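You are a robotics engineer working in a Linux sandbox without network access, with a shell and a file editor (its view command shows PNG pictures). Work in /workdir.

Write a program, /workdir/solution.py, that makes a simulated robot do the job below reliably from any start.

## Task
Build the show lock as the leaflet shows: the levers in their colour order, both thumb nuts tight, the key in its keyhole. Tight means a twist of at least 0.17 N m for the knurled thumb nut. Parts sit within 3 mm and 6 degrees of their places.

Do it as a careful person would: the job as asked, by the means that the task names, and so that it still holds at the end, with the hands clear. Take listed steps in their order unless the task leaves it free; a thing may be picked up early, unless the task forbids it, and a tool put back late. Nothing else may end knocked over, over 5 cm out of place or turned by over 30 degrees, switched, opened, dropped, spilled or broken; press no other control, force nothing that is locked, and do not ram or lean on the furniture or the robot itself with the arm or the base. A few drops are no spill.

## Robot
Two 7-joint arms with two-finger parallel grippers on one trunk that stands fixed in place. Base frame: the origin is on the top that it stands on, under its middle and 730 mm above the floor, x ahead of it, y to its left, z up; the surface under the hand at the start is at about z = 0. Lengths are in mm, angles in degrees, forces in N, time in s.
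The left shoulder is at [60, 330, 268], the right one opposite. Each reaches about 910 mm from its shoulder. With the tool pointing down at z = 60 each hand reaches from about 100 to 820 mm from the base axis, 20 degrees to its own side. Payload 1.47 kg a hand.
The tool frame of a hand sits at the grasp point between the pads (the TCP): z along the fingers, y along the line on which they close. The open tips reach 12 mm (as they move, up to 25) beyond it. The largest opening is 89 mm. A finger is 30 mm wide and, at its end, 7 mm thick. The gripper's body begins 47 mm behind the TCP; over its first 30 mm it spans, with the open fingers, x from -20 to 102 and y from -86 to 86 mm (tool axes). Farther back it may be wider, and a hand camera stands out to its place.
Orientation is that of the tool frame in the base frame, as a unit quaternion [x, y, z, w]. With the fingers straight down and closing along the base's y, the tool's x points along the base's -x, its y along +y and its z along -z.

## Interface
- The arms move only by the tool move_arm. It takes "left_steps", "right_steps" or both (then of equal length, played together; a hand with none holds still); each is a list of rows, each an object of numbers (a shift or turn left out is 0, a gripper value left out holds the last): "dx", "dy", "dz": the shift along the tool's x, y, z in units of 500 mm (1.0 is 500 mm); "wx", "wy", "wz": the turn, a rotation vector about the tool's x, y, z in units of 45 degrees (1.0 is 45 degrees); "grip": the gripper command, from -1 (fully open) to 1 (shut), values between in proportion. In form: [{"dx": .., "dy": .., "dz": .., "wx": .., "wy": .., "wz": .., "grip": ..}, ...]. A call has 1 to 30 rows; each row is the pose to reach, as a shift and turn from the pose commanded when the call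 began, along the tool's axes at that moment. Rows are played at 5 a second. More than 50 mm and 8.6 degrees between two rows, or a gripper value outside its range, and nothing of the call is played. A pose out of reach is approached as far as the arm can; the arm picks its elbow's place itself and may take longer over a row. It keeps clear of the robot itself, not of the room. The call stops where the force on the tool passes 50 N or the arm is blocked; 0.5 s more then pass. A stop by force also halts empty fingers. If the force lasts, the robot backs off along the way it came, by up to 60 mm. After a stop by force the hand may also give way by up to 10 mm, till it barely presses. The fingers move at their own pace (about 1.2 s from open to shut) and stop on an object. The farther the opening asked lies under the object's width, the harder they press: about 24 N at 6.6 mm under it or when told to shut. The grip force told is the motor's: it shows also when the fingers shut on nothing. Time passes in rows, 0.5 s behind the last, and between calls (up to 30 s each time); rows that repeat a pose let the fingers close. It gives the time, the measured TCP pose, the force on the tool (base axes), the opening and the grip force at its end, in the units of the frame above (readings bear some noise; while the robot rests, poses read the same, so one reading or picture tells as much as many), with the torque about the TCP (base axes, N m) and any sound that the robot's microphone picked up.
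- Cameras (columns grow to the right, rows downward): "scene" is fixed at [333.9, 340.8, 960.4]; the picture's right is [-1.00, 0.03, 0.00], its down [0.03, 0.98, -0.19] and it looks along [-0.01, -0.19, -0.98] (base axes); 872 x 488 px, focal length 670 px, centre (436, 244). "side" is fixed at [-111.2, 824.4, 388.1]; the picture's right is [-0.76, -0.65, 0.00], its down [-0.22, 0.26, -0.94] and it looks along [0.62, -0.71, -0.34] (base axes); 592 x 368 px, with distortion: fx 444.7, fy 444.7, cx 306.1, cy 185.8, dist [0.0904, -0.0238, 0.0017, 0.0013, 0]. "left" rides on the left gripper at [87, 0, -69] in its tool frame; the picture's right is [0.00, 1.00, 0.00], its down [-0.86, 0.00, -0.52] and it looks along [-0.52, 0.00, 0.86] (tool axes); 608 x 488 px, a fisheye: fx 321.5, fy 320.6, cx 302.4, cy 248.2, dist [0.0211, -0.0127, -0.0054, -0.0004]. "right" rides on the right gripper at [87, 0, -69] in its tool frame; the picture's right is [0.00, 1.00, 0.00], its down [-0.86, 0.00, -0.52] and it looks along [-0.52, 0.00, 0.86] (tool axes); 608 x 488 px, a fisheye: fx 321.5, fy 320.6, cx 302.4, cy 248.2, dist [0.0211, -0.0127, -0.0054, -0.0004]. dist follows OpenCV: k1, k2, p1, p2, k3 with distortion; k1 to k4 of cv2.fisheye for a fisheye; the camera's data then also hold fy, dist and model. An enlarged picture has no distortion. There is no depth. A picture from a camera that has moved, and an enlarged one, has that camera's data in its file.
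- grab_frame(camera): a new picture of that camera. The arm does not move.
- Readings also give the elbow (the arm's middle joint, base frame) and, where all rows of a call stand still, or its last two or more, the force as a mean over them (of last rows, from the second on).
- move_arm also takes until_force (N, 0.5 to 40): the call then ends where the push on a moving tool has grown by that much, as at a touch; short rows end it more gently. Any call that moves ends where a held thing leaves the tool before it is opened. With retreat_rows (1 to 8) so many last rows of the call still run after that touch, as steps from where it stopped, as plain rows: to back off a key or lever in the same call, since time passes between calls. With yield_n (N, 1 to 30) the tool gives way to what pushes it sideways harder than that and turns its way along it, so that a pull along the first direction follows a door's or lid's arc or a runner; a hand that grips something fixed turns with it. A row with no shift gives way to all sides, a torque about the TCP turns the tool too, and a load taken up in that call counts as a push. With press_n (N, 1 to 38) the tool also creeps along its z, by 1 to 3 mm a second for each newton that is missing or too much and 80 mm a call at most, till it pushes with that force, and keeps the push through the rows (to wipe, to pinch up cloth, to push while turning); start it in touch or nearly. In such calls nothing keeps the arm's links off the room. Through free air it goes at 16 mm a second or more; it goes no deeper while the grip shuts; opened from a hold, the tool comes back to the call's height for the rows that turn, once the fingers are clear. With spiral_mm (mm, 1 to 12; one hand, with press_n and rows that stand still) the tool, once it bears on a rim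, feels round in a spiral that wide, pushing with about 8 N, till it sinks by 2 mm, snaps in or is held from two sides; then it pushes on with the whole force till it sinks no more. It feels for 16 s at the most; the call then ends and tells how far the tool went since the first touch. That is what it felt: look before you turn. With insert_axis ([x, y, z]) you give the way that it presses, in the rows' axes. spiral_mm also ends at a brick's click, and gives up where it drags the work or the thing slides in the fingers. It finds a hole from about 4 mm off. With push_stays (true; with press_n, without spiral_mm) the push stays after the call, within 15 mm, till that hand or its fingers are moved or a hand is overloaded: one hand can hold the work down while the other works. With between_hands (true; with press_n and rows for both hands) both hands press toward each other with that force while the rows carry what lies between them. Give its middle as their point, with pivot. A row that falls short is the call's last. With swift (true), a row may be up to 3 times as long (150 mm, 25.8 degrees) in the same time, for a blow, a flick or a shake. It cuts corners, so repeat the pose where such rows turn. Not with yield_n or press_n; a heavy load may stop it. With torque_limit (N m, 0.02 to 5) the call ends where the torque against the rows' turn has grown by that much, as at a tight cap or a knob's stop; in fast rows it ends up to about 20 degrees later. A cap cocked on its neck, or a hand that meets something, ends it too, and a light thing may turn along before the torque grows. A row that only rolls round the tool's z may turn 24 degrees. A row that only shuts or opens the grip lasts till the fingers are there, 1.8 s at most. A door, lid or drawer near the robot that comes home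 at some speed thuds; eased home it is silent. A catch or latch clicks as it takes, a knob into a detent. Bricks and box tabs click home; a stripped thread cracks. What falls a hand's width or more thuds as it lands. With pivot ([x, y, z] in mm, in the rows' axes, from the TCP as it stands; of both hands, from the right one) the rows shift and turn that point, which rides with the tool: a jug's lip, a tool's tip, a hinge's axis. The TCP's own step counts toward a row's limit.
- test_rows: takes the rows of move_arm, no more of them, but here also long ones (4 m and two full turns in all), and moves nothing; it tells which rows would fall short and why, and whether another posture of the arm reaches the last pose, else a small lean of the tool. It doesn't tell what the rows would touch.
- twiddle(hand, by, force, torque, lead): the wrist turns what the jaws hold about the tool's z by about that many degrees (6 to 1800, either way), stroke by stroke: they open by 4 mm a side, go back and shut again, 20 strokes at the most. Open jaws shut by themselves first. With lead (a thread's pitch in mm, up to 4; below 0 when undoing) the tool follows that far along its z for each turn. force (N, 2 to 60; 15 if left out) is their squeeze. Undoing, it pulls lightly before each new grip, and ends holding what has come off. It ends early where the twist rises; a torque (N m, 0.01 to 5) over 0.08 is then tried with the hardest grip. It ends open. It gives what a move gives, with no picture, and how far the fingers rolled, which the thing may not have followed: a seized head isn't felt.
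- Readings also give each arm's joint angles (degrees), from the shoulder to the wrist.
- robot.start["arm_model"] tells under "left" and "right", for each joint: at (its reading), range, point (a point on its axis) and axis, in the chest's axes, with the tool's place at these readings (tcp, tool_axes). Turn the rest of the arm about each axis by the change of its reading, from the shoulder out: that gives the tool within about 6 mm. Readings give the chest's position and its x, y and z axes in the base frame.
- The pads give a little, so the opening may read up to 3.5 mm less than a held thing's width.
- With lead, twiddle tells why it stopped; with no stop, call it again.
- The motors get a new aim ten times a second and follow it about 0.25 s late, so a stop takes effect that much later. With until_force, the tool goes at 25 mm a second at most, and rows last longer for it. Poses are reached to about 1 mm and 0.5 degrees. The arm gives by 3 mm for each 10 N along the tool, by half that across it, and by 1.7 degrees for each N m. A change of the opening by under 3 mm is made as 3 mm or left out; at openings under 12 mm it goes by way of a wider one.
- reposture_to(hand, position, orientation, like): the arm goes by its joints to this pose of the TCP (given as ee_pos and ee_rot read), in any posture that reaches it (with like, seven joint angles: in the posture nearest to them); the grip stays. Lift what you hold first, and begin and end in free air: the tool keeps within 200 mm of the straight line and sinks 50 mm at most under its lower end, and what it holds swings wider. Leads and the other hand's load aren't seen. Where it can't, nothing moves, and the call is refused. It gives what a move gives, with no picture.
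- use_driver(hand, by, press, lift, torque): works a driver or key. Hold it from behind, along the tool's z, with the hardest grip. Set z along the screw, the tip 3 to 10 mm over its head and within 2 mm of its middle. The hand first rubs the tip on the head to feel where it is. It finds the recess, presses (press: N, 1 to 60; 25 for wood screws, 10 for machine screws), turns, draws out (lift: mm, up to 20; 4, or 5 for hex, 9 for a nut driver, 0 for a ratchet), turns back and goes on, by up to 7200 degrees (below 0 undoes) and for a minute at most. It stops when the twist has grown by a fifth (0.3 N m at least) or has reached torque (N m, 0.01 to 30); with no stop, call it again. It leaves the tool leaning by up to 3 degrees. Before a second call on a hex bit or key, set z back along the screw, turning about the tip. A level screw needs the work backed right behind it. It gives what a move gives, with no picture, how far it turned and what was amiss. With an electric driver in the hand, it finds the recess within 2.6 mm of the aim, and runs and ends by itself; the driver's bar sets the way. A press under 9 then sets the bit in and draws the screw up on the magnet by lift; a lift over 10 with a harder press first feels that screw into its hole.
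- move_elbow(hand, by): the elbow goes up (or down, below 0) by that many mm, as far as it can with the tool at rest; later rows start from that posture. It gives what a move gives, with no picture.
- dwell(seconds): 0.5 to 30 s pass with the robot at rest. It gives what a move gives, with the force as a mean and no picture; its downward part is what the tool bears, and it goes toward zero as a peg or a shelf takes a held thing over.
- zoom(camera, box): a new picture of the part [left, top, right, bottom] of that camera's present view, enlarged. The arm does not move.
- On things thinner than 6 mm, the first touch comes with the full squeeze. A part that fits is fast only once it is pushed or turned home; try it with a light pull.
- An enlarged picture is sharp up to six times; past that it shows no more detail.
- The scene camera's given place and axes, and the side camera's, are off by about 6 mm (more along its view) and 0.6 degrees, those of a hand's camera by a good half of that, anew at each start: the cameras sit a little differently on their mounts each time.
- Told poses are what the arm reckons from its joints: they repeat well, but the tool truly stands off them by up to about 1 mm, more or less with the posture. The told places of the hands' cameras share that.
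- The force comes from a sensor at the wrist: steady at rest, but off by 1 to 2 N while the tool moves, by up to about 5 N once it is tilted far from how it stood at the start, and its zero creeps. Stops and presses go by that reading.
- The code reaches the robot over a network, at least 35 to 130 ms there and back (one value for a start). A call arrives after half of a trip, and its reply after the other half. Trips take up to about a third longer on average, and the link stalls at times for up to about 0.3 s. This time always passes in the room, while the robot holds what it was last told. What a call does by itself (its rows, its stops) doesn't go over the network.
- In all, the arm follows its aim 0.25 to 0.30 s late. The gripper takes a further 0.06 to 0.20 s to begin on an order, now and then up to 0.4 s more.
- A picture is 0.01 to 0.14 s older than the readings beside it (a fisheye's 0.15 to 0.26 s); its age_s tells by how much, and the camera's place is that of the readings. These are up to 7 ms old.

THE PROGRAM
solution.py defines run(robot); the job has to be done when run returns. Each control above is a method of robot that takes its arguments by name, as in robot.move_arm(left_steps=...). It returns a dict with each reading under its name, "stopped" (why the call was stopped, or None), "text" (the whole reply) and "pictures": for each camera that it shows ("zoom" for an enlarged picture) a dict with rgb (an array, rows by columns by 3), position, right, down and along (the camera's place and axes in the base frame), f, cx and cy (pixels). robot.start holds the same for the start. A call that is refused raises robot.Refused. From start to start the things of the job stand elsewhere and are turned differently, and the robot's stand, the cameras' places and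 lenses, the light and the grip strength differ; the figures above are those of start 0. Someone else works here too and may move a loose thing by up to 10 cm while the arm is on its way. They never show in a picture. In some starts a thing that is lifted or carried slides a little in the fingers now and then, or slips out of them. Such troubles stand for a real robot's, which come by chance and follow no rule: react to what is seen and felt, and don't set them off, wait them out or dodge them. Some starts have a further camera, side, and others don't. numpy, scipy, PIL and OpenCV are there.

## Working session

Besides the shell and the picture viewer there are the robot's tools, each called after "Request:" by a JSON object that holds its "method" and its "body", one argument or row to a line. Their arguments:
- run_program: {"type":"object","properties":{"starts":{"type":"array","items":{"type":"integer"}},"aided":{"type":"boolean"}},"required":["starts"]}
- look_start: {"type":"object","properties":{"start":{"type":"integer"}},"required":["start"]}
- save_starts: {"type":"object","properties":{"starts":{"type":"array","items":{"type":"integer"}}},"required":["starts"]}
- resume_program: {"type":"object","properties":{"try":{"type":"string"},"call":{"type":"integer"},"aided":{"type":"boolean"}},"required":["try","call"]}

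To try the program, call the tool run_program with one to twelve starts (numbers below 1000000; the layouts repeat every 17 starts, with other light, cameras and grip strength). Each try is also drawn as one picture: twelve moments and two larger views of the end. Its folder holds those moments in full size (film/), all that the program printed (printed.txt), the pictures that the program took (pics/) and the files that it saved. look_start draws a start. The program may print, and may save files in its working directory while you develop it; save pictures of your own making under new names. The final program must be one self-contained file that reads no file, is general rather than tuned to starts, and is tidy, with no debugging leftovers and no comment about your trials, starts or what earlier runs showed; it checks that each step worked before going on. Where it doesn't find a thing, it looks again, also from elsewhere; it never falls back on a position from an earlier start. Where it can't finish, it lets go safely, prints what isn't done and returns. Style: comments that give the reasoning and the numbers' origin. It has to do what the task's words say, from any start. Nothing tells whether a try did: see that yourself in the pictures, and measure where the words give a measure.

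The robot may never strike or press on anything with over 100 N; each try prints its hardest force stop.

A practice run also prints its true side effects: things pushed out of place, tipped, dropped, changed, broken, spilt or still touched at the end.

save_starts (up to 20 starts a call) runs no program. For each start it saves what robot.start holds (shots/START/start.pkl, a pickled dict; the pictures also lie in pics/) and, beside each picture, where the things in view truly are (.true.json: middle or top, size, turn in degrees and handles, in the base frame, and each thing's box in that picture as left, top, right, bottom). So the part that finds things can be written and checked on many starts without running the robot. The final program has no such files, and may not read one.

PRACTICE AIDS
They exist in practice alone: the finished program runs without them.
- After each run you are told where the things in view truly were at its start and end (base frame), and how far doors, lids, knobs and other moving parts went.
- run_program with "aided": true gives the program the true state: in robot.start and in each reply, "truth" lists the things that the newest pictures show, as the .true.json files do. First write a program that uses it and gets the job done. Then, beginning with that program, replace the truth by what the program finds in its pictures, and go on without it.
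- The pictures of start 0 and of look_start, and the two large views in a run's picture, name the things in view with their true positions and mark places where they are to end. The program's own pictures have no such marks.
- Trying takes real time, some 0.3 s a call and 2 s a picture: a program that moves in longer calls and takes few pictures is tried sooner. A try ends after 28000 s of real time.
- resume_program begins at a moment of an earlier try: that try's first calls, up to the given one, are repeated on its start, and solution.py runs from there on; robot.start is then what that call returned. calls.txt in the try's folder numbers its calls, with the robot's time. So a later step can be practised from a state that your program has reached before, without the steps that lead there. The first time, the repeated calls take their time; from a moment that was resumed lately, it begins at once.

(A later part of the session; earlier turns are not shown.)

```bash
cd /workdir; cat src/70_build.py
```

```text
# ---------------------------------------------------------------------------------------
# Building
# ---------------------------------------------------------------------------------------

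TWIST = 0.25  # N m; asked for is 0.17, and the wrist's reading errs a little
ATTEMPTS = 30  # for each part; fewer if the same thing keeps going wrong


def misplacement(part, T):
    """How far (mm, degrees) a pose in the case is from the part's place."""
    centre = part.shape.centre
    spin = wrap(yaw_of(T) - yaw_of(part.seat), part.period) if part.period else 0
    return np.linalg.norm(apply(T, centre) - apply(part.seat, centre)), np.hypot(spin, lean_of(T))


def in_place(part, T):
    """The task allows 3 mm and 6 degrees; a quarter of that is left for errors of measuring."""
    distance, turn = misplacement(part, T)
    return distance < 2.25 and turn < 4.5


def on_its_way(part, T):
    """Whether a part at this pose in the case can be got home without lifting it again."""
    if part.shape is LATCH:
        return (np.abs(between(part.seat @ pose(8), T)) < (10, 2.5, 2.5, 8, 5, 5)).all()
    if part.shape is NUT:
        return lean_of(T) < 10 and (np.abs((T - part.seat)[:3, 3]) < (2.5, 2.5, 16)).all()
    if part.shape is LEVER:
        return (np.abs(between(part.seat @ pose(-21), T @ pose(-21))) < (2, 2, 1.5, 5, 5, 12)).all()
    return in_place(part, T)


class Builder(Planner):
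    # --- handling

    def check_grip(self, arm, part, grip):
        # The pads give, so the opening may read up to 3.5 mm less than the width.
        if not max(grip.width - 4.5, 1) < arm.gap < grip.width + 2.5:
            raise Trouble(f"the fingers do not hold the {part.name} as they should")

    def reach_down(self, arm, part, T):
        arm.move(T @ pose(z=-50))
        if arm.feel(T @ pose(z=-6), stride=5) > 3:
            raise Trouble(f"the fingers met something above the {part.name}")
        arm.settle(T)

    def come_to(self, part, plan):
        """Hovers by the part and measures it; False if the plan no longer holds."""
        arm, planned = plan.arm, part.pose
        self.use(arm)
        arm.set_gap(plan.gap)
        arm.travel(hover(planned @ plan.grip.pose))
        arm.rest()
        if not self.look_at_loose(arm, part):
            part.pose = None
            return False
        T = part.pose @ plan.grip.pose
        part.failed.append(T)
        return np.abs(between(planned, part.pose)).max() < 12 and self.can_work(arm, part, T, plan.gap)

    def take(self, part, plan):
        arm, grip, T = plan.arm, plan.grip, part.pose @ plan.grip.pose
        part.fumbles += 1
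        self.reach_down(arm, part, T)
        low = part.shape.lowest(part.pose)
        if low < 2 and apply(T, hand_points(grip.width))[:, 2].min() < low + 0.5:
            # A thin part leaves no margin for the arm's own error, so the tips feel for the table.
            arm.feel(raised(arm.pose, -1.5), force=3, stride=0.7)
        arm.set_gap(0)
        held = grip._replace(pose=inv(part.pose) @ arm.pose)
        self.check_grip(arm, part, held)
        # A pinch may hide the part, but to be set down elsewhere it need not be measured.
        with suppress(*[Trouble] * (plan.target is None)):
            held = self.look_at_held(arm, part, held, lifted=False)
        self.held, part.last_seen, part.pose = held, apply(part.pose, part.shape.centre), None
        off, up, away = lift(part, arm.pose)
        arm.run(arm.line(off, 6) + arm.line(up, start=off) + arm.line(away, start=up))
        self.check_grip(arm, part, self.held)
        part.failed.pop()
        part.fumbles = 0

    def drag(self, part, goals):
        """Draws a part along under the shut fingers, whose rubber holds better than its bed."""
        for goal in goals:
            if plan := self.plan_drag(part, goal):
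                break
        else:
            part.pose = None
            raise Trouble(f"no arm can get at the {part.name}")
        arm, shift, part.fumbles = plan.arm, goal @ inv(part.pose), 0
        if self.come_to(part, plan):
            T = part.pose @ plan.grip.pose
            part.last_seen, part.pose = apply(goal, part.shape.centre), None
            arm.move(T @ pose(z=-50))
            arm.feel(T @ pose(z=2), stride=5)
            arm.play([arm.pose] * 3 + arm.line(shift @ arm.pose, 3), press_n=4)
            self.withdraw(arm)

    def withdraw(self, arm):
        clear = arm.pose @ pose(z=-30)
        arm.run(arm.line(clear, 10) + arm.line(hover(arm.pose), start=clear))

    def let_go(self, arm, part):
        # The key's bow is 26 mm wide, and must not catch should it turn.
        arm.set_gap(34 if part is self.key else self.held.width + SNUG)
        self.held = None
        self.withdraw(arm)

    def put_down(self, arm, part):
        T, resting = self.free_place(arm, part)
        tool = T @ self.held.pose
        arm.travel(hover(tool))
        arm.move(raised(tool, 30))
        arm.feel(raised(tool, -1.5), stride=3)
        self.note(part, resting)
        self.let_go(arm, part)

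    def measure(self, arm, part, slack):
        """Measures part and case from one spot, so that the camera's errors cancel.

        Low in the case less of the part shows, so there a change within slack counts as none.
        """
        arm.rest()
        self.check_grip(arm, part, self.held)
        seen, corners = self.look_at_held(arm, part, self.held), part.shape.corners
        if np.abs(apply(self.held.pose @ inv(seen.pose), corners) - corners).max() > slack:
            self.held = seen
        slide = between(self.ending.grip.pose, self.held.pose)
        if part is not self.key and (np.abs(slide[[0, 2]]).max() > 4.5 or abs(slide[4]) > 8):
            raise Trouble(f"the {part.name} has slid too far in the fingers")
        self.look_at_case(arm, [(part.shape, arm.pose @ inv(self.held.pose))])

    def insert(self, arm, part, target):
        """Lowers the held part into the case until it is down at its place."""
        def tool(height):
            return self.case.pose @ raised(target, height) @ self.held.pose

        def height():
            return (arm.pose - tool(0))[2, 3]

        above = part.entry - target[2, 3]
        arm.travel(tool(max(above + 45, CARRY - 20 - tool(0)[2, 3])))
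        self.measure(arm, part, 0)
        arm.move(tool(above + 15))
        arm.feel(tool(above), stride=4)
        # Fingers that reach below a lever must stop short of the next; it drops the rest.
        end = max(-1.5, 0.5 - apply(self.held.pose, hand_points(self.held.width))[:, 2].min())
        down = max(0, end) + part.snag / 2 + 0.3
        if part.shape is NUT:
            # It slips 5 mm onto its stud before the thread begins.
            end, down = STUD_TOP - 8 - target[2, 3], STUD_TOP - 2 - target[2, 3]
        # Bevels need a firmer push, but that would turn a long part in the fingers.
        push = 10 if part.shape.radius < 25 else 4
        part.failed.append(tool(0))
        # The camera looks along the tool's x, and so judges that direction worst.
        for attempt, (dx, dy) in enumerate(((0, 0), (0, 0), (1, 0), (-1, 0), (0, 1), (0, -1))):
            self.measure(arm, part, 0.3 if attempt else 1.0)
            arm.settle(pose(*tool(0)[:3, :2] @ (dx, dy)) @ tool(above))
            for force in (4, push, push):
                before = height()
                arm.feel(raised(arm.pose, end - before), force)
                if not end + 2.5 < height() < before - 0.5:
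                    break
            if height() < down:
                part.failed.pop()
                return self.check_grip(arm, part, self.held)
            arm.move(raised(arm.pose, above - height()), 8)
        raise Trouble(f"the {part.name} does not go in")

    def push_latch(self, arm, part):
        """Slides the latch home with the edge of the shut fingers."""
        start, home = (self.case.pose @ part.seat @ pushing(self.ending.grip, out)
                       for out in (LATCH_OUT + 5, 0))
        arm.set_gap(0)
        arm.travel(hover(start))
        self.reach_down(arm, part, start)
        arm.feel(home, force=8)
        part.pose = part.seat
        arm.move(start, 10)
        self.withdraw(arm)

    def comb(self, arm, part):
        """Lines up all the levers on the pivot, by closing the fingers to just over their width."""
        def tool():
            T = self.case.pose @ part.seat @ self.ending.grip.pose
            return raised(T, FLOOR + 3.5 + tip_reach(31) - T[2, 3])

        # 39 mm is all that fits beside the latch. It takes in levers up to 5 degrees out.
        arm.set_gap(39)
        arm.travel(hover(tool()))
        arm.rest()
        self.look_at_case(arm)
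        arm.settle(raised(tool(), RIM - FLOOR))
        arm.feel(raised(arm.pose, FLOOR - RIM), force=3)
        arm.set_gap(31.5)
        arm.set_gap(37)
        part.pose = part.seat
        self.withdraw(arm)

    def tighten(self, arm, part):
        """Runs the nut down its stud, some six turns, until the wrist feels the twist."""
        if not self.held:
            T = self.where(part) @ self.ending.grip.pose
            arm.set_gap(self.ending.grip.width + SLACK)
            arm.travel(hover(T))
            self.reach_down(arm, part, T)
        # From here on the nut must not be lifted, as the case would come along.
        self.held = None
        for _ in range(6):
            stopped = arm.call("twiddle", hand=arm.side, by=1800, force=15, torque=TWIST,
                               lead=1.0)["stopped"]
            if stopped:
                break
        if "torque asked" not in (stopped or ""):
            raise Trouble(f"the nut did not get tight ({stopped})")
        self.withdraw(arm)

    # --- the steps of the leaflet

    def bring(self, part):
        """Takes the part into the case, or at least to a better place on the table."""
        if part.pose is None:
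            self.find(part)
        T = inv(self.case.pose) @ part.pose
        if self.ending and on_its_way(part, T):
            if part.shape is LEVER and misplacement(part, T)[1] > 5:
                return self.drag(part, [self.case.pose @ part.seat])
            part.pose, part.seated = T, True
            return self.use(self.ending.arm)
        plan = self.plan(part) if part.fumbles < 3 else None
        if plan is None:
            return self.drag(part, self.ways_out(part))
        if not self.come_to(part, plan):
            return
        self.take(part, plan)
        if plan.target is None:
            return self.put_down(plan.arm, part)
        self.insert(plan.arm, part, plan.target)
        part.pose, part.seated = plan.target, True
        if part.shape is not NUT:
            self.let_go(plan.arm, part)

    def inspect(self, part):
        """Where the part is in the case, if it can be seen. Bad news has to be seen twice."""
        arm, seen = self.active, None
        arm.rest()
        for _ in chain([None], self.look_round(apply(self.where(part), part.shape.centre), 200)):
            self.look_at_case(arm)
            found = self.look_at_seated(arm, part)
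            if found is not None and (in_place(part, found) or seen is not None):
                return found
            seen = seen if found is None else found
        return seen

    def install(self, part):
        """One attempt at a part; True once it is seen to be in its place."""
        if not part.seated:
            self.bring(part)
        if not part.seated:
            return False
        if part.shape is LATCH:
            self.push_latch(self.active, part)
        if part.shape is NUT:
            self.tighten(self.active, part)
        # The last lever hides the others, which may have been turned a little meanwhile.
        if part.shape is LEVER and (part is self.levers[-1] or misplacement(part, part.pose)[1] > 2):
            self.comb(self.active, part)
        seen = self.inspect(part)
        if seen is not None and in_place(part, seen):
            part.pose = seen
            return True
        part.last_seen = apply(self.where(part), part.shape.centre)
        if seen is None or part.shape is not NUT:
            part.pose, part.seated = None, False
        raise Trouble(f"the {part.name} is not to be seen in its place")

    def back_off(self, part):
        """Gets the hand up, whatever has happened. It only opens if that drops nothing."""
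        arm = self.active
        arm.call("dwell", seconds=1.0)
        if self.held and arm.gap < 1:
            part.last_seen = apply(arm.pose @ inv(self.held.pose), part.shape.centre)
            self.held, part.pose, part.seated = None, None, False
        if not self.held and arm.readings[arm.side + "_grip_force"] > 1:
            arm.set_gap(arm.gap + SNUG)
        # Close to the robot's own body, a leaning hand may only get out along its fingers.
        for back in (0, 40):
            if arm.pose[2, 3] < CARRY - 20:
                T = arm.pose @ pose(z=-back)
                arm.play(arm.line(T, 15) + arm.line(raised(T, CARRY - T[2, 3]), 15, T))

    def recover(self, part):
        """Ends with the case found and the hands empty."""
        self.back_off(part)
        if self.case_lost:
            self.find_case()
        if self.held:
            self.put_down(self.active, part)

    def persist(self, action, part):
        """Tries until the action succeeds, starting afresh after any trouble."""
        self.current, troubles, troubled = part, Counter(), False
        for _ in range(ATTEMPTS):
            try:
                if troubled:
                    self.recover(part)
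                troubled = False
                if action(part):
                    return
            except Trouble as trouble:
                troubled = True
                troubles[str(trouble)] += 1
                if troubles[str(trouble)] > ATTEMPTS / 5:
                    raise
                print(f"Another attempt is needed: {trouble}.")
        raise Trouble(f"{ATTEMPTS} attempts at the {part.name} have failed")

    def get_bearings(self, case):
        if case.pose is None:
            self.survey([case], 1)
        if case.pose is None:
            raise Trouble("the case is nowhere to be seen")
        self.use(self.left)
        self.survey([self.block, *self.parts[:-1]], 6)
        # The empty case shows the most edges, so the other camera is calibrated now as well.
        self.use(self.right)
        return True

    def assemble(self):
        for part in self.parts:
            if part not in self.done:
                self.persist(self.install, part)
                self.done.append(part)

    def stand_down(self):
        """Sets down whatever is still held, if need be just where it is, and clears the hands."""
        arm = self.active
        with suppress(Trouble):
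            self.recover(self.current)
        with suppress(Trouble):
            if self.held:
                arm.feel(raised(arm.pose, -arm.pose[2, 3]), stride=5)
                self.let_go(arm, self.current)
        with suppress(Trouble):
            self.park(self.active)


def run(robot):
    builder = Builder(robot)
    try:
        builder.persist(builder.get_bearings, builder.case)
        builder.assemble()
        print("The lock is built.")
    except Trouble as trouble:
        missing = ", ".join(part.name for part in builder.parts if part not in builder.done)
        print(f"Giving up: {trouble}. Not done: {missing}.")
    builder.stand_down()
```

```bash
cd /workdir; cat src/60_bench.py
```

```text
# ---------------------------------------------------------------------------------------
# Finding things
# ---------------------------------------------------------------------------------------

# Spots that the left camera looks down on, with the wrist's twist. The first six cover the
# table; the others show it again from other sides.
LOOKOUTS = [(300, 180, 135), (270, 400, 135), (470, 370, 135), (470, 140, 135), (430, -70, 90),
            (250, -40, 135), (250, 130, -120), (350, -120, -90), (430, 120, -120),
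            (420, 330, -120), (290, 340, -120), (330, 230, 90)]
SURE = 0.68    # wrong shapes and wrong turns score under 0.6, right ones over 0.75
LIKELY = 0.55  # enough for a thing that is expected just there


class Bench:
    """Knows where everything is, and looks again when it does not."""

    def __init__(self, robot):
        readings = dict(robot.start)
        self.left, self.right = Arm(robot, "left", readings), Arm(robot, "right", readings)
        self.arms, self.active = (self.left, self.right), self.right
        self.case = Part("case", CASE, "black", (7000, 19000))
        self.block = Part("key's block", BLOCK, "wood", (1200, 3800))
        self.parts = parts_in_order()
        self.key, self.levers = self.parts[-1], [p for p in self.parts if p.shape is LEVER]
        self.ribs = {}
        self.held = None    # the grip on the part in the active hand
        self.ending = None  # how that part is to go in
        self.case_lost = False
        self.current, self.done = self.case, []
        # The arms' feet, and the camera's post between them.
        self.map = TableMap([(self.left.shoulder[:2], 62), (self.right.shoulder[:2], 62),
                             ((0, 0), 52)])
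        self.chance = np.random.default_rng(0)

    # --- what is known

    def where(self, part):
        return self.case.pose @ part.pose if part.seated else part.pose

    def things(self, but=None):
        """Shapes and poses of all that is known."""
        return [(p.shape, self.where(p)) for p in [self.case, self.block, *self.parts]
                if p is not but and p.pose is not None]

    def hiders(self, but=None):
        """Those that hide what is behind them; the cover is clear."""
        return [(shape, T) for shape, T in self.things(but) if shape is not COVER]

    def ribs_and_things(self, but=None):
        return self.things(but) + [(RIB, T) for T in self.ribs.values()]

    def note(self, part, T):
        if part.flips and T[2, 2] < -0.5:
            T = T @ pose(z=2 * part.shape.centre[2], pitch=180)
        part.pose, part.last_seen = T, apply(T, part.shape.centre)
        if part.shape is LEVER and abs(T[2, 3] - 18) < 1 and lean_of(T) < 2:
            self.ribs[part] = raised(T, -T[2, 3])

    # --- the arms

    def park(self, arm):
        if arm is self.left:
            # Its shoulder bulges to one side; swung round, it lets the right hand near its foot.
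            arm.retire(55, swung=True)
        else:
            arm.retire(-25)

    def use(self, arm):
        """One arm works at a time; the other waits off to its side."""
        if arm is not self.active:
            self.park(self.active)
            self.active = arm
        if not self.held:
            arm.unwind()
        if not arm.calibrated and self.case.pose is not None:
            self.calibrate(arm)

    def calibrate(self, arm):
        """Finds the camera's true place: only from there does the case seem to keep still."""
        told, seen = [], []
        # Were the case always in mid-picture, its turn could not be told from the camera's.
        for twist, dx, dy in ((140, 50, 0), (70, 0, 50), (0, 50, -50), (-70, 0, -50), (-140, 50, 50)):
            spots = [(self.case.pose[:3, 3] + [side * dx, side * dy, 30], 250, twist, tilt)
                     for tilt, side in ((-10, 1), (-10, -1), (-28, 1), (10, -1))]
            if any(arm.aim(*spot) for spot in spots):
                view = arm.look_closely(apply(self.case.pose, CASE.corners), 14)
                start = search(CASE, view, [self.case.pose @ pose(yaw=a) for a in (-2, 0, 2)], 20)[0]
                found = self.fit_case(view.nearer_and_farther(CASE, start, range(-14, 15, 2)), view,
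                                      (20, 20, 20, 2, 2, 5))
                if found.score > SURE:
                    told.append(view.told)
                    seen.append(inv(view.pose) @ found.pose)

        def misfit(v):
            # A degree counts as 2 mm. The last terms: the case stands on the table, and the
            # camera is within some 4 mm and 0.4 degrees of its told place.
            fix, case = step(v[:6]), self.case.pose @ step(v[6:])
            return np.concatenate([between(case, T @ fix @ S) * [1, 1, 1, 2, 2, 2]
                                   for T, S in zip(told, seen)]
                                  + [[0.3 * case[2, 3]], 0.04 * v[:3], 0.4 * v[3:6]])

        while len(told) >= 3:
            solved = least_squares(misfit, np.zeros(12))
            errors = np.abs(solved.fun[:6 * len(told)])
            if errors.max() < 1.2:
                arm.fix, arm.calibrated = step(solved.x[:6]), True
                return self.note(self.case, self.case.pose @ step(solved.x[6:]))
            del told[errors.argmax() // 6], seen[errors.argmax() // 6]
        raise self.lose_case(f"the {arm.side} camera could not be calibrated on the case")

    # --- searching

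    def scan(self, arm, wanted):
        """Looks for the wanted things, upright, from where the arm is."""
        view = arm.look()
        if arm.calibrated:
            self.map.add(view)
        for part in wanted:
            for spot in patches(view, part):
                taken = any(np.linalg.norm(apply(T, shape.centre)[:2] - spot[:2]) < 14
                            for shape, T in self.things() if shape not in (CASE, COVER))
                if part.pose is None and not taken:
                    close = arm.look_closely(spot[None], 1.25 * part.shape.radius + 10)
                    found = recognise(part, close, spot)
                    if found.score > SURE:
                        self.note(part, found.pose)

    def tour(self, lookouts):
        """Takes the left camera over one spot after another."""
        for x, y, twist in lookouts:
            self.use(self.left)
            if self.left.aim(np.array([x, y, 0.0]), 380, twist, -28):
                yield

    def look_round(self, point, distance, apart_from=None):
        """Takes the camera to one side of the point after another, never twice to the same spot."""
        arm = self.active
        for twist in sorted((130, 50, 0, -50, -130), key=lambda t: abs(t - arm.polar(arm.pose)[3])):
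            twist += self.chance.uniform(-15, 15)
            tilts = (-20, 0, -35, 20) if apart_from is None else (-5, -20, 20)
            if any(arm.aim(point, distance, twist, tilt, apart_from) for tilt in tilts):
                yield

    def survey(self, wanted, at_least):
        for n, _ in enumerate(self.tour(LOOKOUTS), 1):
            self.scan(self.left, [p for p in wanted if p.pose is None])
            if n >= at_least and all(p.pose is not None for p in wanted):
                break
        for shape, T in self.ribs_and_things():
            self.map.explain(shape, T)

    def find(self, part):
        """Looks for a thing that is not where it was: first about there, then everywhere."""
        part.pose = None
        if part is self.key and self.find_key_in_block():
            return
        last = np.r_[LOOKOUTS[0][:2], 0] if part.last_seen is None else part.last_seen * [1, 1, 0]
        lookouts = sorted(LOOKOUTS, key=lambda spot: np.linalg.norm(spot[:2] - last[:2]))
        for n, _ in enumerate(chain(self.look_round(last, 300), self.tour(lookouts))):
            if self.hunt(part, last, thorough=n > 0):
                return
        raise Trouble(f"the {part.name} is nowhere to be seen")

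    def hunt(self, part, last, thorough):
        """Looks for a part that may have fallen, from where the arm is."""
        arm, known, guesses = self.active, self.ribs_and_things(part), []
        lookalikes = [(p.shape, self.where(p)) for p in self.parts
                      if p.colour == part.colour and p.pose is not None]
        spots = patches(arm.look(), part, lookalikes, fallen=True)
        # The case's board can pass for copper or brass, so patches on it get a turn of their own.
        spots = sorted(spots, key=lambda spot: np.linalg.norm(spot - last))
        on_case = CASE.contains(apply(inv(self.case.pose), np.reshape(spots, (-1, 3))) * [1, 1, 0] + UP)
        spots = [*islice(compress(spots, ~on_case), 3), *islice(compress(spots, on_case), 2)]
        if part.shape in (COVER, KEY) and np.linalg.norm(last - self.case.pose[:3, 3]) < 90:
            # If these drop into their places, the one's colour is lost and the other stands on end.
            T = self.case.pose @ part.seat
            view = arm.look_closely(apply(T, part.shape.corners), 10)
            shape = view.model(part.shape, T)
            starts = search(shape, view, [T @ pose(yaw=a) for a in range(-12, 13, 3)], 8, 3)
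            guesses.append((best_fit(shape, starts, [view], [5] * 6, 2.5, self.hiders(part)), view))
            spots.append(apply(T, part.shape.centre))
        elif thorough and part.shape is not LEVER and np.linalg.norm(arm.pose[:2, 3] - last[:2]) < 200:
            # On another part of its own colour it makes no patch.
            spots.append(last + [0, 0, FLOOR])
        for spot in spots:
            view = arm.look_closely(spot[None], 1.6 * part.shape.radius + 14)
            found = recognise_fallen(part, view, spot, known, level=True)
            if found.score < SURE + 0.1 and thorough and np.linalg.norm(spot - last) < 120:
                found = max(found, recognise_fallen(part, view, spot, known, level=False),
                            key=lambda f: f.score)
            guesses.append((found, view))
        return any(found.score > LIKELY and self.confirm(part, found.pose, view)
                   for found, view in sorted(guesses, key=lambda guess: -guess[0].score))

    def confirm(self, part, T, first):
        """One picture tells the ray on which a part lies, a second from aside how far along."""
        arm, shape, centre = self.active, part.shape, apply(T, part.shape.centre)
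        if any(p is not part and p.shape is shape and p.pose is not None and shape is not LEVER
               and np.linalg.norm(apply(self.where(p), shape.centre) - centre) < 12 for p in self.parts):
            return False
        starts = first.nearer_and_farther(shape, T, range(-24, 25, 3))
        for _ in islice(self.look_round(centre, 200, first.eye), 3):
            second = arm.look_closely(np.vstack([apply(U, shape.corners) for U in starts]), 5)
            T, score = best_fit(shape.whole, starts, [first, second], [9] * 6, 2.5, self.hiders(part))
            # A shape that has only latched on to the edges of another thing is sunk in that thing.
            core = apply(T, shape.whole.points - 1.5 * shape.whole.outward)
            sunk = max(other.contains(apply(inv(U), core)).mean() for other, U in self.things(part))
            if score > SURE and sunk < 0.25:
                self.note(part, shape.settled(T))
                return True
        return False

    def lose_case(self, why):
        self.case_lost = True
        return Trouble(why)

    def find_case(self):
        """With parts in it the case's colour is no guide, but it cannot have gone far."""
        arm, (x, y), yaw = self.active, self.case.pose[:2, 3], yaw_of(self.case.pose)
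        for _ in self.look_round(np.array([x, y, 0]), 340):
            view, starts = arm.look(), []
            for dx, dy in product((-75, 0, 75), repeat=2):
                poses = [pose(x + dx, y + dy, 0, yaw + a) for a in np.arange(-80, 81, 2.5)]
                starts += search(CASE, view, poses, 40, 2)
            found = max((self.fit_case([T], view, (9, 9, 5, 0.5, 0.5, 5)) for T in starts),
                        key=lambda f: f.score)
            if found.score > SURE:
                self.case_lost = False
                return self.note(self.case, found.pose)
        raise Trouble("the case is nowhere to be seen")

    def find_key_in_block(self):
        """That is where it waits, and where it falls back to if it slips early."""
        for _ in range(2):
            if self.block.pose is None:
                self.find(self.block)
            for _ in islice(self.look_round(apply(self.block.pose, KEY.centre), 230), 3):
                if self.look_at_key(self.active):
                    return True
            if self.look_at_loose(self.active, self.block):
                return False
            self.block.pose = None
        return False

    # --- measuring

    def look_at_key(self, arm):
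        """Measures the key in its block, which shows its turn better than it does itself."""
        corners = np.vstack([BLOCK.corners, apply(KEY_IN_BLOCK, KEY.corners)])
        view = arm.look_closely(apply(self.block.pose, corners), 8)
        if not self.measure_loose(self.block, view):
            return False
        T = self.block.pose @ KEY_IN_BLOCK
        found = fit(view.model(KEY, T), T, [view], (1, 1, 1, 2, 2, 5), 2.5, self.hiders(self.key))
        if found.score > LIKELY:
            self.note(self.key, T)
        return found.score > LIKELY

    def look_at_loose(self, arm, part):
        """Measures a loose part from close by; False if it has gone."""
        if part is self.key and self.block.pose is not None and np.allclose(
                part.pose, self.block.pose @ KEY_IN_BLOCK):
            return self.look_at_key(arm)
        return self.measure_loose(part, arm.look_closely(apply(part.pose, part.shape.corners), 10))

    def measure_loose(self, part, view):
        T, shape = part.pose, view.model(part.shape, part.pose)
        middle = pose(*apply(T, shape.centre))
        turned = [middle @ pose(yaw=a) @ inv(middle) @ T for a in (-3, 0, 3)]
        found = best_fit(shape, [T] + search(shape, view, turned, 8, 2), [view],
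                         lying_freedom(part.shape), 2.5, self.hiders(part))
        if found.score > LIKELY + 0.05:
            self.note(part, found.pose)
        return found.score > LIKELY + 0.05

    def fit_case(self, starts, view, freedom, held=()):
        # The cover's own edges would be taken for those of the walls below it.
        contents = [(p.shape, starts[0] @ p.pose) for p in self.parts if p.seated]
        return best_fit(CASE, starts, [view], freedom, 2, contents + list(held))

    def look_at_case(self, arm, held=()):
        """Measures the case with this arm's camera, from where the arm is."""
        view, freedom = arm.look(), (3, 3, 0.15, 0.1, 0.1, 2)
        T = pose(*self.case.pose[:2, 3], 0, yaw_of(self.case.pose))
        found = self.fit_case([T], view, freedom, held)
        if found.score < SURE:
            starts = search(CASE, view, [T @ pose(yaw=a) for a in range(-8, 9, 2)], 15, 3)
            found = self.fit_case([found.pose] + starts, view, freedom, held)
        if found.score < LIKELY:
            raise self.lose_case("the case is not where it was")
        self.note(self.case, found.pose)

    def look_at_seated(self, arm, part):
        """The part's pose in the case, or None if it is not about where it is expected."""
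        T = self.where(part)
        view = arm.look_closely(apply(T, part.shape.corners), 8)
        shape = view.model(part.shape, T)
        # A nut can only be higher or lower on its stud, and the key may lean toward its bit.
        freedom = {NUT: (0.3, 0.3, 4, 0.5, 0.5, 1), KEY: (1, 1, 1, 3, 3, 3)}.get(
            part.shape, (2, 2, 0.5, 0.5, 0.5, 3))
        options = [view], freedom, 2, self.hiders(part)
        leans = (0, 2, 4, 6) if part is self.key else (0,)
        found = best_fit(shape, [T @ pose(roll=lean) for lean in leans], *options)
        if found.score < SURE:
            starts = search(shape, view, [T @ pose(yaw=a) for a in range(-12, 13, 3)], 8, 3)
            found = best_fit(shape, [found.pose] + starts, *options)
        return inv(self.case.pose) @ found.pose if found.score > LIKELY else None

    def look_at_held(self, arm, part, grip, lifted=True):
        """The grip as it really is; the pads fix three of its six freedoms.

        One picture hardly tells x from z. Before the lift z is known, as the part still lies
        there; after it, what changes is that the part sinks or swings.
        """
        T = arm.pose @ inv(grip.pose)
        view = arm.look_closely(apply(T, part.shape.corners), 7)
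        shape, pads = view.model(part.shape, T), grip.pose @ pose(z=tip_reach(grip.width) - 6)
        spin = 6 if part.shape.radius < 20 or part.shape is COVER else 0.7
        freedom = (0.2, 0.4, 2, 0.5, 1.5, spin) if lifted else (2, 0.5, 0.3, 0.7, 0.5, spin)
        options = dict(others=self.hiders(part), axes=pads)
        found = fit(shape, T, [view], freedom, 2, **options)
        if found.score < SURE or np.abs(between(T @ pads, found.pose @ pads))[:3].max() > 1.5:
            slides = product((-3, 0, 3), (0, 3, 6) if lifted else (0,), (-20, -10, 0, 10, 20))
            slid = [T @ pads @ pose(x, 0, z, pitch=pitch) @ inv(pads) for x, z, pitch in slides]
            other = best_fit(shape, slid, [view], (1, 0.5, 5 if lifted else 0.3, 0.5, 8, spin),
                             **options)
            found = other if other.score > found.score + 0.08 else found
        if found.score < 0.45:
            raise Trouble(f"the {part.name} is not in the fingers as it should be")
        return grip._replace(pose=inv(found.pose) @ arm.pose)
```

```bash
cd /workdir; cat src/30_vision.py src/35_colour.py src/25_parts.py
```

```text
# ---------------------------------------------------------------------------------------
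# Pictures: projecting, searching for a shape, fitting it
# ---------------------------------------------------------------------------------------

class View:
    """One picture and its camera; fix is the camera's true pose in the frame of its told one."""

    def __init__(self, picture, fix=np.eye(4), blockers=()):
        self.picture = picture
        self.told = np.eye(4)
        axes = np.array([picture[k] for k in ("right", "down", "along")]).T
        self.told[:3, :3] = Rotation.from_matrix(axes).as_matrix()
        self.told[:3, 3] = picture["position"]
        self.pose = self.told @ fix
        self.blockers = list(blockers)
        self.image = cv2.GaussianBlur(picture["rgb"].astype(np.float32), (0, 0), 0.8)

    @property
    def eye(self):
        return self.pose[:3, 3]

    def project(self, points):
        p = self.picture
        x, y, z = np.moveaxis((points - self.eye) @ self.pose[:3, :3], -1, 0)
        if p.get("model") == "fisheye":
            r = np.hypot(x, y) + 1e-9
            angle = np.arctan2(r, z)
            scale = angle * np.polyval(np.r_[p["dist"][::-1], 1], angle ** 2) / r
        else:
            scale = 1 / np.maximum(z, 1e-3)
        return np.stack([p["cx"] + p["f"] * scale * x,
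                         p["cy"] + p.get("fy", p["f"]) * scale * y], -1)

    def covers(self, uv, margin=4):
        height, width = self.image.shape[:2]
        return ((uv > margin) & (uv < [width - margin, height - margin])).all(-1)

    def colours(self, uv):
        """Colours at an (n, m, 2) array of picture coordinates; pixel centres lie at halves."""
        return cv2.remap(self.image, (uv - 0.5).astype(np.float32), None, cv2.INTER_LINEAR,
                         borderMode=cv2.BORDER_REPLICATE)

    def shows(self, shape, T, others=()):
        """Which of the shape's edge points are in the picture and not hidden."""
        probes = apply(T, shape.probes)
        seen = shape.shows(apply(inv(T), self.eye)) & self.covers(self.project(probes))
        for other, U in [*others, *self.blockers]:
            seen[seen] = ~other.hides(apply(inv(U), probes[seen]), apply(inv(U), self.eye))
        return seen

    def along(self, point, z):
        """The place at height z that is seen where the point is."""
        return self.eye + (point - self.eye) * (z - self.eye[2]) / (point[2] - self.eye[2])

    def nearer_and_farther(self, shape, T, rises):
        """Poses that look much the same as T from here."""
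        centre = apply(T, shape.centre)
        return [pose(*(self.along(centre, centre[2] + rise) - centre)) @ T for rise in rises]

    def model(self, shape, T):
        """The shape with the edges that are of use from this side."""
        return shape if unit(apply(inv(T), self.eye) - shape.centre)[2] > 0.55 else shape.whole


def find_edges(view, points, tangents, reach):
    """Looks across each expected edge, reach mm to either side, for the real one.

    Returns the picture's normals (in mm per pixel) and how far off each edge is (mm, or nan).
    """
    uv = view.project(points)
    along = unit(view.project(points + 0.1 * tangents) - uv)
    across = along[:, ::-1] * [1, -1]
    mm = np.linalg.norm(points - view.eye, axis=1, keepdims=True) / view.picture["f"]
    span = max(reach / np.median(mm), 2.5)
    offsets = np.arange(-int(span) - 2, int(span) + 3)
    line = uv[:, None] + offsets[:, None] * across[:, None]
    profile = sum(view.colours(line + k * along[:, None]) for k in (-2, 0, 2)) / 3
    slope = np.linalg.norm(profile[:, 2:] - profile[:, :-2], axis=2) / 2
    left, middle, right = slope[:, :-2], slope[:, 1:-1], slope[:, 2:]
    # 2.5 grey levels a pixel stand clear of the grain; nearness counts for more than strength.
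    peaks = (middle >= left) & (middle > right) & (middle > 2.5)
    merit = peaks * np.sqrt(middle) * np.exp(-(offsets[2:-2] / span) ** 2)
    k = merit.argmax(1)
    a, b, c = (s[np.arange(len(k)), k] for s in (left, middle, right))
    offset = offsets[2:-2][k] + (a - c) / np.minimum(2 * (a - 2 * b + c), -1e-6)
    return across * mm, np.where(peaks.any(1), offset * mm[:, 0], np.nan)


Fit = namedtuple("Fit", "pose score")


def fit(shape, T, views, freedom, reach=2.5, others=(), axes=None):
    """Moves the shape from pose T until its edges lie on those of the pictures.

    freedom is how far (mm, degrees) it may plausibly be from T, along and about axes, which
    ride on the shape and are level unless given. Rounded edges make a thing look some 0.15 mm
    fatter or thinner with the light; that is fitted too, lest it be taken for a change of
    distance. The score is the share of the visible edge that is found within 0.3 mm or 1.3 pixels.
    """
    axes = inv(T) @ pose(*apply(T, shape.centre)) if axes is None else axes
    start, stiffness, fat = T @ axes, np.diag(1 / np.square([*freedom, 0.15])), 0.0
    nudges = [axes @ step(0.01 * e) @ inv(axes) for e in np.eye(6)]

    def compare(view, seen):
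        local, outward = shape.points[seen] + fat * shape.outward[seen], shape.outward[seen]
        points = apply(T, local)
        normals, miss = find_edges(view, points, shape.tangents[seen] @ T[:3, :3].T, span)
        nudged = np.array([apply(T @ d, local) for d in nudges] + [apply(T, local + 0.01 * outward)])
        return normals, miss, 100 * ((view.project(nudged) - view.project(points)) * normals).sum(2).T

    for n, span in enumerate(np.r_[np.geomspace(reach, 0.5, 7), 0.5, 0.5]):
        if n % 4 == 0:
            showing = [view.shows(shape, T, others) for view in views]
            if min(seen.sum() for seen in showing) < 20:
                return Fit(T, 0.0)
        normals, miss, J = map(np.concatenate, zip(*map(compare, views, showing)))
        found, move = np.isfinite(miss), np.zeros(7)
        J, miss, strayed = J[found], miss[found], np.r_[between(start, T @ axes), fat]
        for _ in range(4):
            # Neighbouring points err alike, so each counts as a measurement good to 0.4 mm.
            weight = 1 / (1 + ((miss - J @ move) / (0.35 * span)) ** 2) ** 2 / 0.4 ** 2
            move = np.linalg.solve((J.T * weight) @ J + stiffness,
                                   (J.T * weight) @ miss - stiffness @ strayed)
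        T, fat = T @ axes @ step(move[:6]) @ inv(axes), np.clip(fat + move[6], -0.3, 0.3)
    limit = np.maximum(0.3, 1.3 * np.linalg.norm(normals[found], axis=1))
    found[found] = np.abs(miss - J @ move) < limit
    # The short edges across a long thing count for as much as all those along it.
    normals = unit(normals)
    weight = (normals @ inv(normals.T @ normals / len(normals) + 0.05 * np.eye(2)) * normals).sum(1)
    return Fit(T, np.average(found, weights=weight))


def best_fit(shape, starts, *arguments, **options):
    return max((fit(shape, T, *arguments, **options) for T in starts), key=lambda f: f.score)


def plan_grid(x, y, z, half_x, half_y, cell):
    gx, gy = np.meshgrid(np.arange(-half_x, half_x, cell), np.arange(-half_y, half_y, cell))
    return np.stack([gx + x, gy + y, np.full_like(gx, z)], -1)


def search(shape, view, poses, spread, best=5):
    """Slides each of the poses (all about one spot) up to spread mm in x and y over the picture.

    The picture is flattened onto the plane of the shape's edges, where a shift of the shape is
    a shift of its image. Edge directions are compared as doubled angles, so that it does not
    matter which side is the brighter. Returns the best few distinct poses.
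    """
    cell = np.clip(shape.radius / 70, 0.3, 1.0)
    spot = np.median(apply(poses[0], shape.points), axis=0)
    spot[:2] = apply(poses[0], shape.centre)[:2]

    def flatten(points):
        rays = points - view.eye
        return (view.eye + rays * ((spot[2] - view.eye[2]) / rays[:, 2:]) - spot) @ [1, 1j, 0]

    drawings = []
    for T in poses:
        seen = shape.shows(apply(inv(T), view.eye))
        at = flatten(apply(T, shape.points[seen]))
        along = flatten(apply(T, shape.points[seen] + 0.1 * shape.tangents[seen])) - at
        drawings.append((at, -along ** 2 / np.abs(along) / np.abs(along).sum()))
    half = max(np.abs(at).max() for at, _ in drawings) + 2
    uv = view.project(plan_grid(*spot, half + spread, half + spread, cell))
    flat = cv2.GaussianBlur(view.colours(uv), (0, 0), 0.8)
    g = cv2.Sobel(flat, cv2.CV_32F, 1, 0) / 8 + 1j * cv2.Sobel(flat, cv2.CV_32F, 0, 1) / 8
    edges = (g ** 2).sum(2) / ((np.abs(g) ** 2).sum(2) + 4.0 ** 2) * view.covers(uv)
    edges = cv2.GaussianBlur(np.dstack([edges.real, edges.imag]).astype(np.float32), (0, 0), 1.2)
    results = []
    for T, (at, weight) in zip(poses, drawings):
        template = np.zeros((int(2 * half / cell),) * 2 + (2,), np.float32)
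        rows, columns = np.round((np.array([at.imag, at.real]) + half) / cell).astype(int)
        np.add.at(template, (rows, columns), np.c_[weight.real, weight.imag])
        _, value, _, (dx, dy) = cv2.minMaxLoc(cv2.matchTemplate(edges, template, cv2.TM_CCORR))
        results.append((value, pose(dx * cell - spread, dy * cell - spread) @ T))
    chosen = []
    for _, T in sorted(results, key=lambda r: -r[0]):
        if len(chosen) < best and all(np.abs(between(T, U)).max() > 5 for U in chosen):
            chosen.append(T)
    return chosen


# ---------------------------------------------------------------------------------------
# Colours, which say where to look
# ---------------------------------------------------------------------------------------

# Ranges of hue (degrees), saturation and brightness, once the mat is scaled to MAT.
MAT = np.array([96.0, 122.0, 99.0])
COLOURS = {
    "mat": ((85, 175), (0.11, 0.34), (45, 165)),
    "red": ((-15, 11), (0.45, 1), (90, 999)),
    "copper": ((11, 29), (0.5, 1), (90, 999)),
    "wood": ((20, 38), (0.28, 0.62), (95, 999)),
    "brass": ((37, 62), (0.42, 1), (75, 999)),
    "green": ((100, 160), (0.35, 1), (80, 999)),
    "blue": ((195, 240), (0.3, 1), (80, 999)),
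    "purple": ((255, 310), (0.25, 1), (80, 999)),
    "steel": ((-30, 330), (0, 0.17), (125, 999)),
    "black": ((-30, 330), (0, 0.35), (0, 88)),
}


def mat_colour(rgb):
    """The mat is the one big greenish area; it tells the light and the camera's colour cast."""
    r, g, b = np.moveaxis(rgb.astype(float), -1, 0)
    return np.median(rgb[(g > 1.1 * r) & (g > 1.05 * b) & (g > 40)], axis=0)


def coloured(rgb, mat, name):
    hsv = cv2.cvtColor((rgb * (MAT / mat)).astype(np.float32), cv2.COLOR_RGB2HSV)
    hsv[..., 0] = (hsv[..., 0] + 30) % 360 - 30
    low, high = np.transpose(COLOURS[name])
    return ((hsv >= low) & (hsv <= high)).all(-1)


# ---------------------------------------------------------------------------------------
# The lock. The case's frame: middle of its board on the table, x toward the notched wall
# ---------------------------------------------------------------------------------------

FLOOR, RIM, COVER_TOP, STUD_TOP = 22.7, 46.7, 50.75, 62.0
PIVOT, FOLLOWER_SEAT, KEYWAY = (-22, 2), (-45, 26), (2, -27)
STUDS = (-50, -32), (50, 19.5)


def case_shape():
    wall = outline([64, -9.6], [61.1, -9.6], arc(58.7, -40.7, 2.4, 0, -90),
                   arc(-58.7, -40.7, 2.4, -90, -180), arc(-58.7, 40.7, 2.4, 180, 90),
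                   arc(58.7, 40.7, 2.4, 90, 0), arc(58.7, 40.7, 5.3, 0, 90),
                   arc(-58.7, 40.7, 5.3, 90, 180), arc(-58.7, -40.7, 5.3, 180, 270),
                   arc(58.7, -40.7, 5.3, 270, 360))
    fittings = [Prism(arc(*FOLLOWER_SEAT, 9.6), FLOOR, 26.2, [arc(*FOLLOWER_SEAT, 7.8)]),
                Prism(outline(arc(*KEYWAY, 10.4, -72, 252), arc(*KEYWAY, 8.1, 247, -67)),
                      FLOOR, 26.7),
                Prism(arc(*PIVOT, 3), FLOOR, 44, edges=""),
                Prism(arc(*PIVOT, 1.85), FLOOR, 46.5)]
    fittings += [Prism(arc(4, y, 1.15), FLOOR, 32.9) for y in (27.4, 38.6)]
    for stud in STUDS:
        fittings += [Prism(arc(*stud, 4.7), FLOOR, 46.9),
                     Prism(arc(*stud, 3), FLOOR, STUD_TOP - 1.5, edges=""),
                     Prism(arc(*stud, 2), FLOOR, STUD_TOP)]
    return Shape(Prism(rect(-84.75, 84.75, -61.75, 61.75), 0, 19.05),
                 Prism(rect(-64, 64, -46, 46, 5.3), 19.05, FLOOR, edges="foot"),
                 Prism(wall, FLOOR, RIM), Prism(rect(61.1, 64, 13.6, 25.3), FLOOR, RIM),
                 *fittings, spacing=1.5)


CASE = case_shape()
LATCH = Shape(Prism(outline([-50.85, -5.9], [-46.2, -5.9], [-46.2, -2.93], [23.15, -2.93],
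                            [23.15, 2.93], [-46.2, 2.93], [-46.2, 5.9], [-50.85, 5.9]), 0, 7.65),
              Prism(outline([23.15, -6.83], [50.8, -6.83], [50.8, -5], [40.8, 6.83], [23.15, 6.83]),
                    0, 19.6), spacing=0.7)
BOLT = Shape(Prism(outline([-55.6, -7.93], arc(-19.9, -9.93, 4.95, 156, 24), [18.25, -7.93],
                           [18.25, 7.93], [-55.6, 7.93]),
                   0, 3.75, [rect(-47.17, -28.35, -3.48, 3.48, 3.47)]),
             Prism(rect(18.25, 55.57, -10.8, 10.8), 1.4, 20.35, edges="top foot"),
             Prism(rect(19, 55, -10, 10), 0, 1.4, edges=""),
             Prism(rect(-5, -0.93, -2.35, 2.35), 0, 21.25), spacing=0.8)
FOLLOWER = Shape(Prism(arc(0, 0, 6.83), 0.4, 9.45, edges="foot"),
                 Prism(outline(arc(0, 0, 9.47, -71.3, 71.3), arc(0, 11.1, 3.05, 0, 180),
                               arc(0, 0, 9.47, 108.7, 251.3), arc(0, -11.1, 3.05, 180, 360)),
                       9.45, 16.4, edges="top foot"),
                 Prism(arc(0, 0, 6.83), 16.4, 32, [rect(-4.07, 4.07, -4.07, 4.07)]), spacing=0.5)
SLEEVE = Shape(Prism(outline(arc(0, 0, 7.46, -72.1, 252.1), arc(0, 0, 3.82, 233, -53)), 0.2, 23.1,
                     edges="top foot"), spacing=0.4)
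LEVER = Shape(Prism(outline(arc(-21, 0, 8.47, 110, 250), [-4.5, -15], arc(25.9, -11.9, 3.1, -90, 0),
                            arc(25.9, 11.9, 3.1, 0, 90), [-4.5, 15]), 0, 3,
                    [arc(-21, 0, 3.48), rect(4.5, 11.45, -9.15, 5.65),
                     rect(16.5, 23.45, -9.15, 5.65)]), spacing=0.7)
COLLAR = Shape(Prism(arc(0, 0, 7.5), 0.4, 4.6, [arc(0, 0, 3.45)], "top foot"), spacing=0.4)
COVER = Shape(Prism(rect(-64, 64, -46, 46, 5.15), 0, 3.95,
                    [arc(*FOLLOWER_SEAT, 7.8), keyhole(*KEYWAY, 4.2, 5.1, 12.55),
                     *(arc(*stud, 3.72) for stud in STUDS)], "top foot"),
              Prism(arc(-4, 10, 7), 3.95, 18.6, edges=""),
              Prism(arc(-4, 10, 8.47), 18.6, 22.05, edges="top foot"))
NUT = Shape(Prism(arc(0, 0, 7), 0, 4, [arc(0, 0, 3.36)], ""),
            Prism(arc(0, 0, 12.04), 4, 12.5, [arc(0, 0, 3.36)]),
            Prism(arc(0, 0, 11.5), 12.5, 13, [arc(0, 0, 3.86)]), spacing=0.5)
KEY = Shape(Prism(arc(0, 0, 3), 0, 53, edges="foot sides"),
            Prism(rect(-1.3, 1.3, -11.2, -2), 4, 17.7, edges=""),
            Prism(arc(0, 0, 12.8), -2, 2, [arc(-3, 0, 5.6)], "top foot under sides",
                  pose(z=64.5, pitch=90)), spacing=0.6)

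# What the parts wait on: the key in a block, each lever on a rib of the rack.
BLOCK = Shape(Prism(rect(-22, 22, -22, 22, 3.2), 0, 30, [keyhole(0, 3.85, 3.6, 3.65, 12.35)]),
              spacing=0.8)
KEY_IN_BLOCK = pose(0, 4.1, 6, roll=2)
RIB = Shape(Prism(rect(-42, 42, -30, 30), 0, 8), Prism(rect(-27, 27, -7, 7), 8, 18))
```

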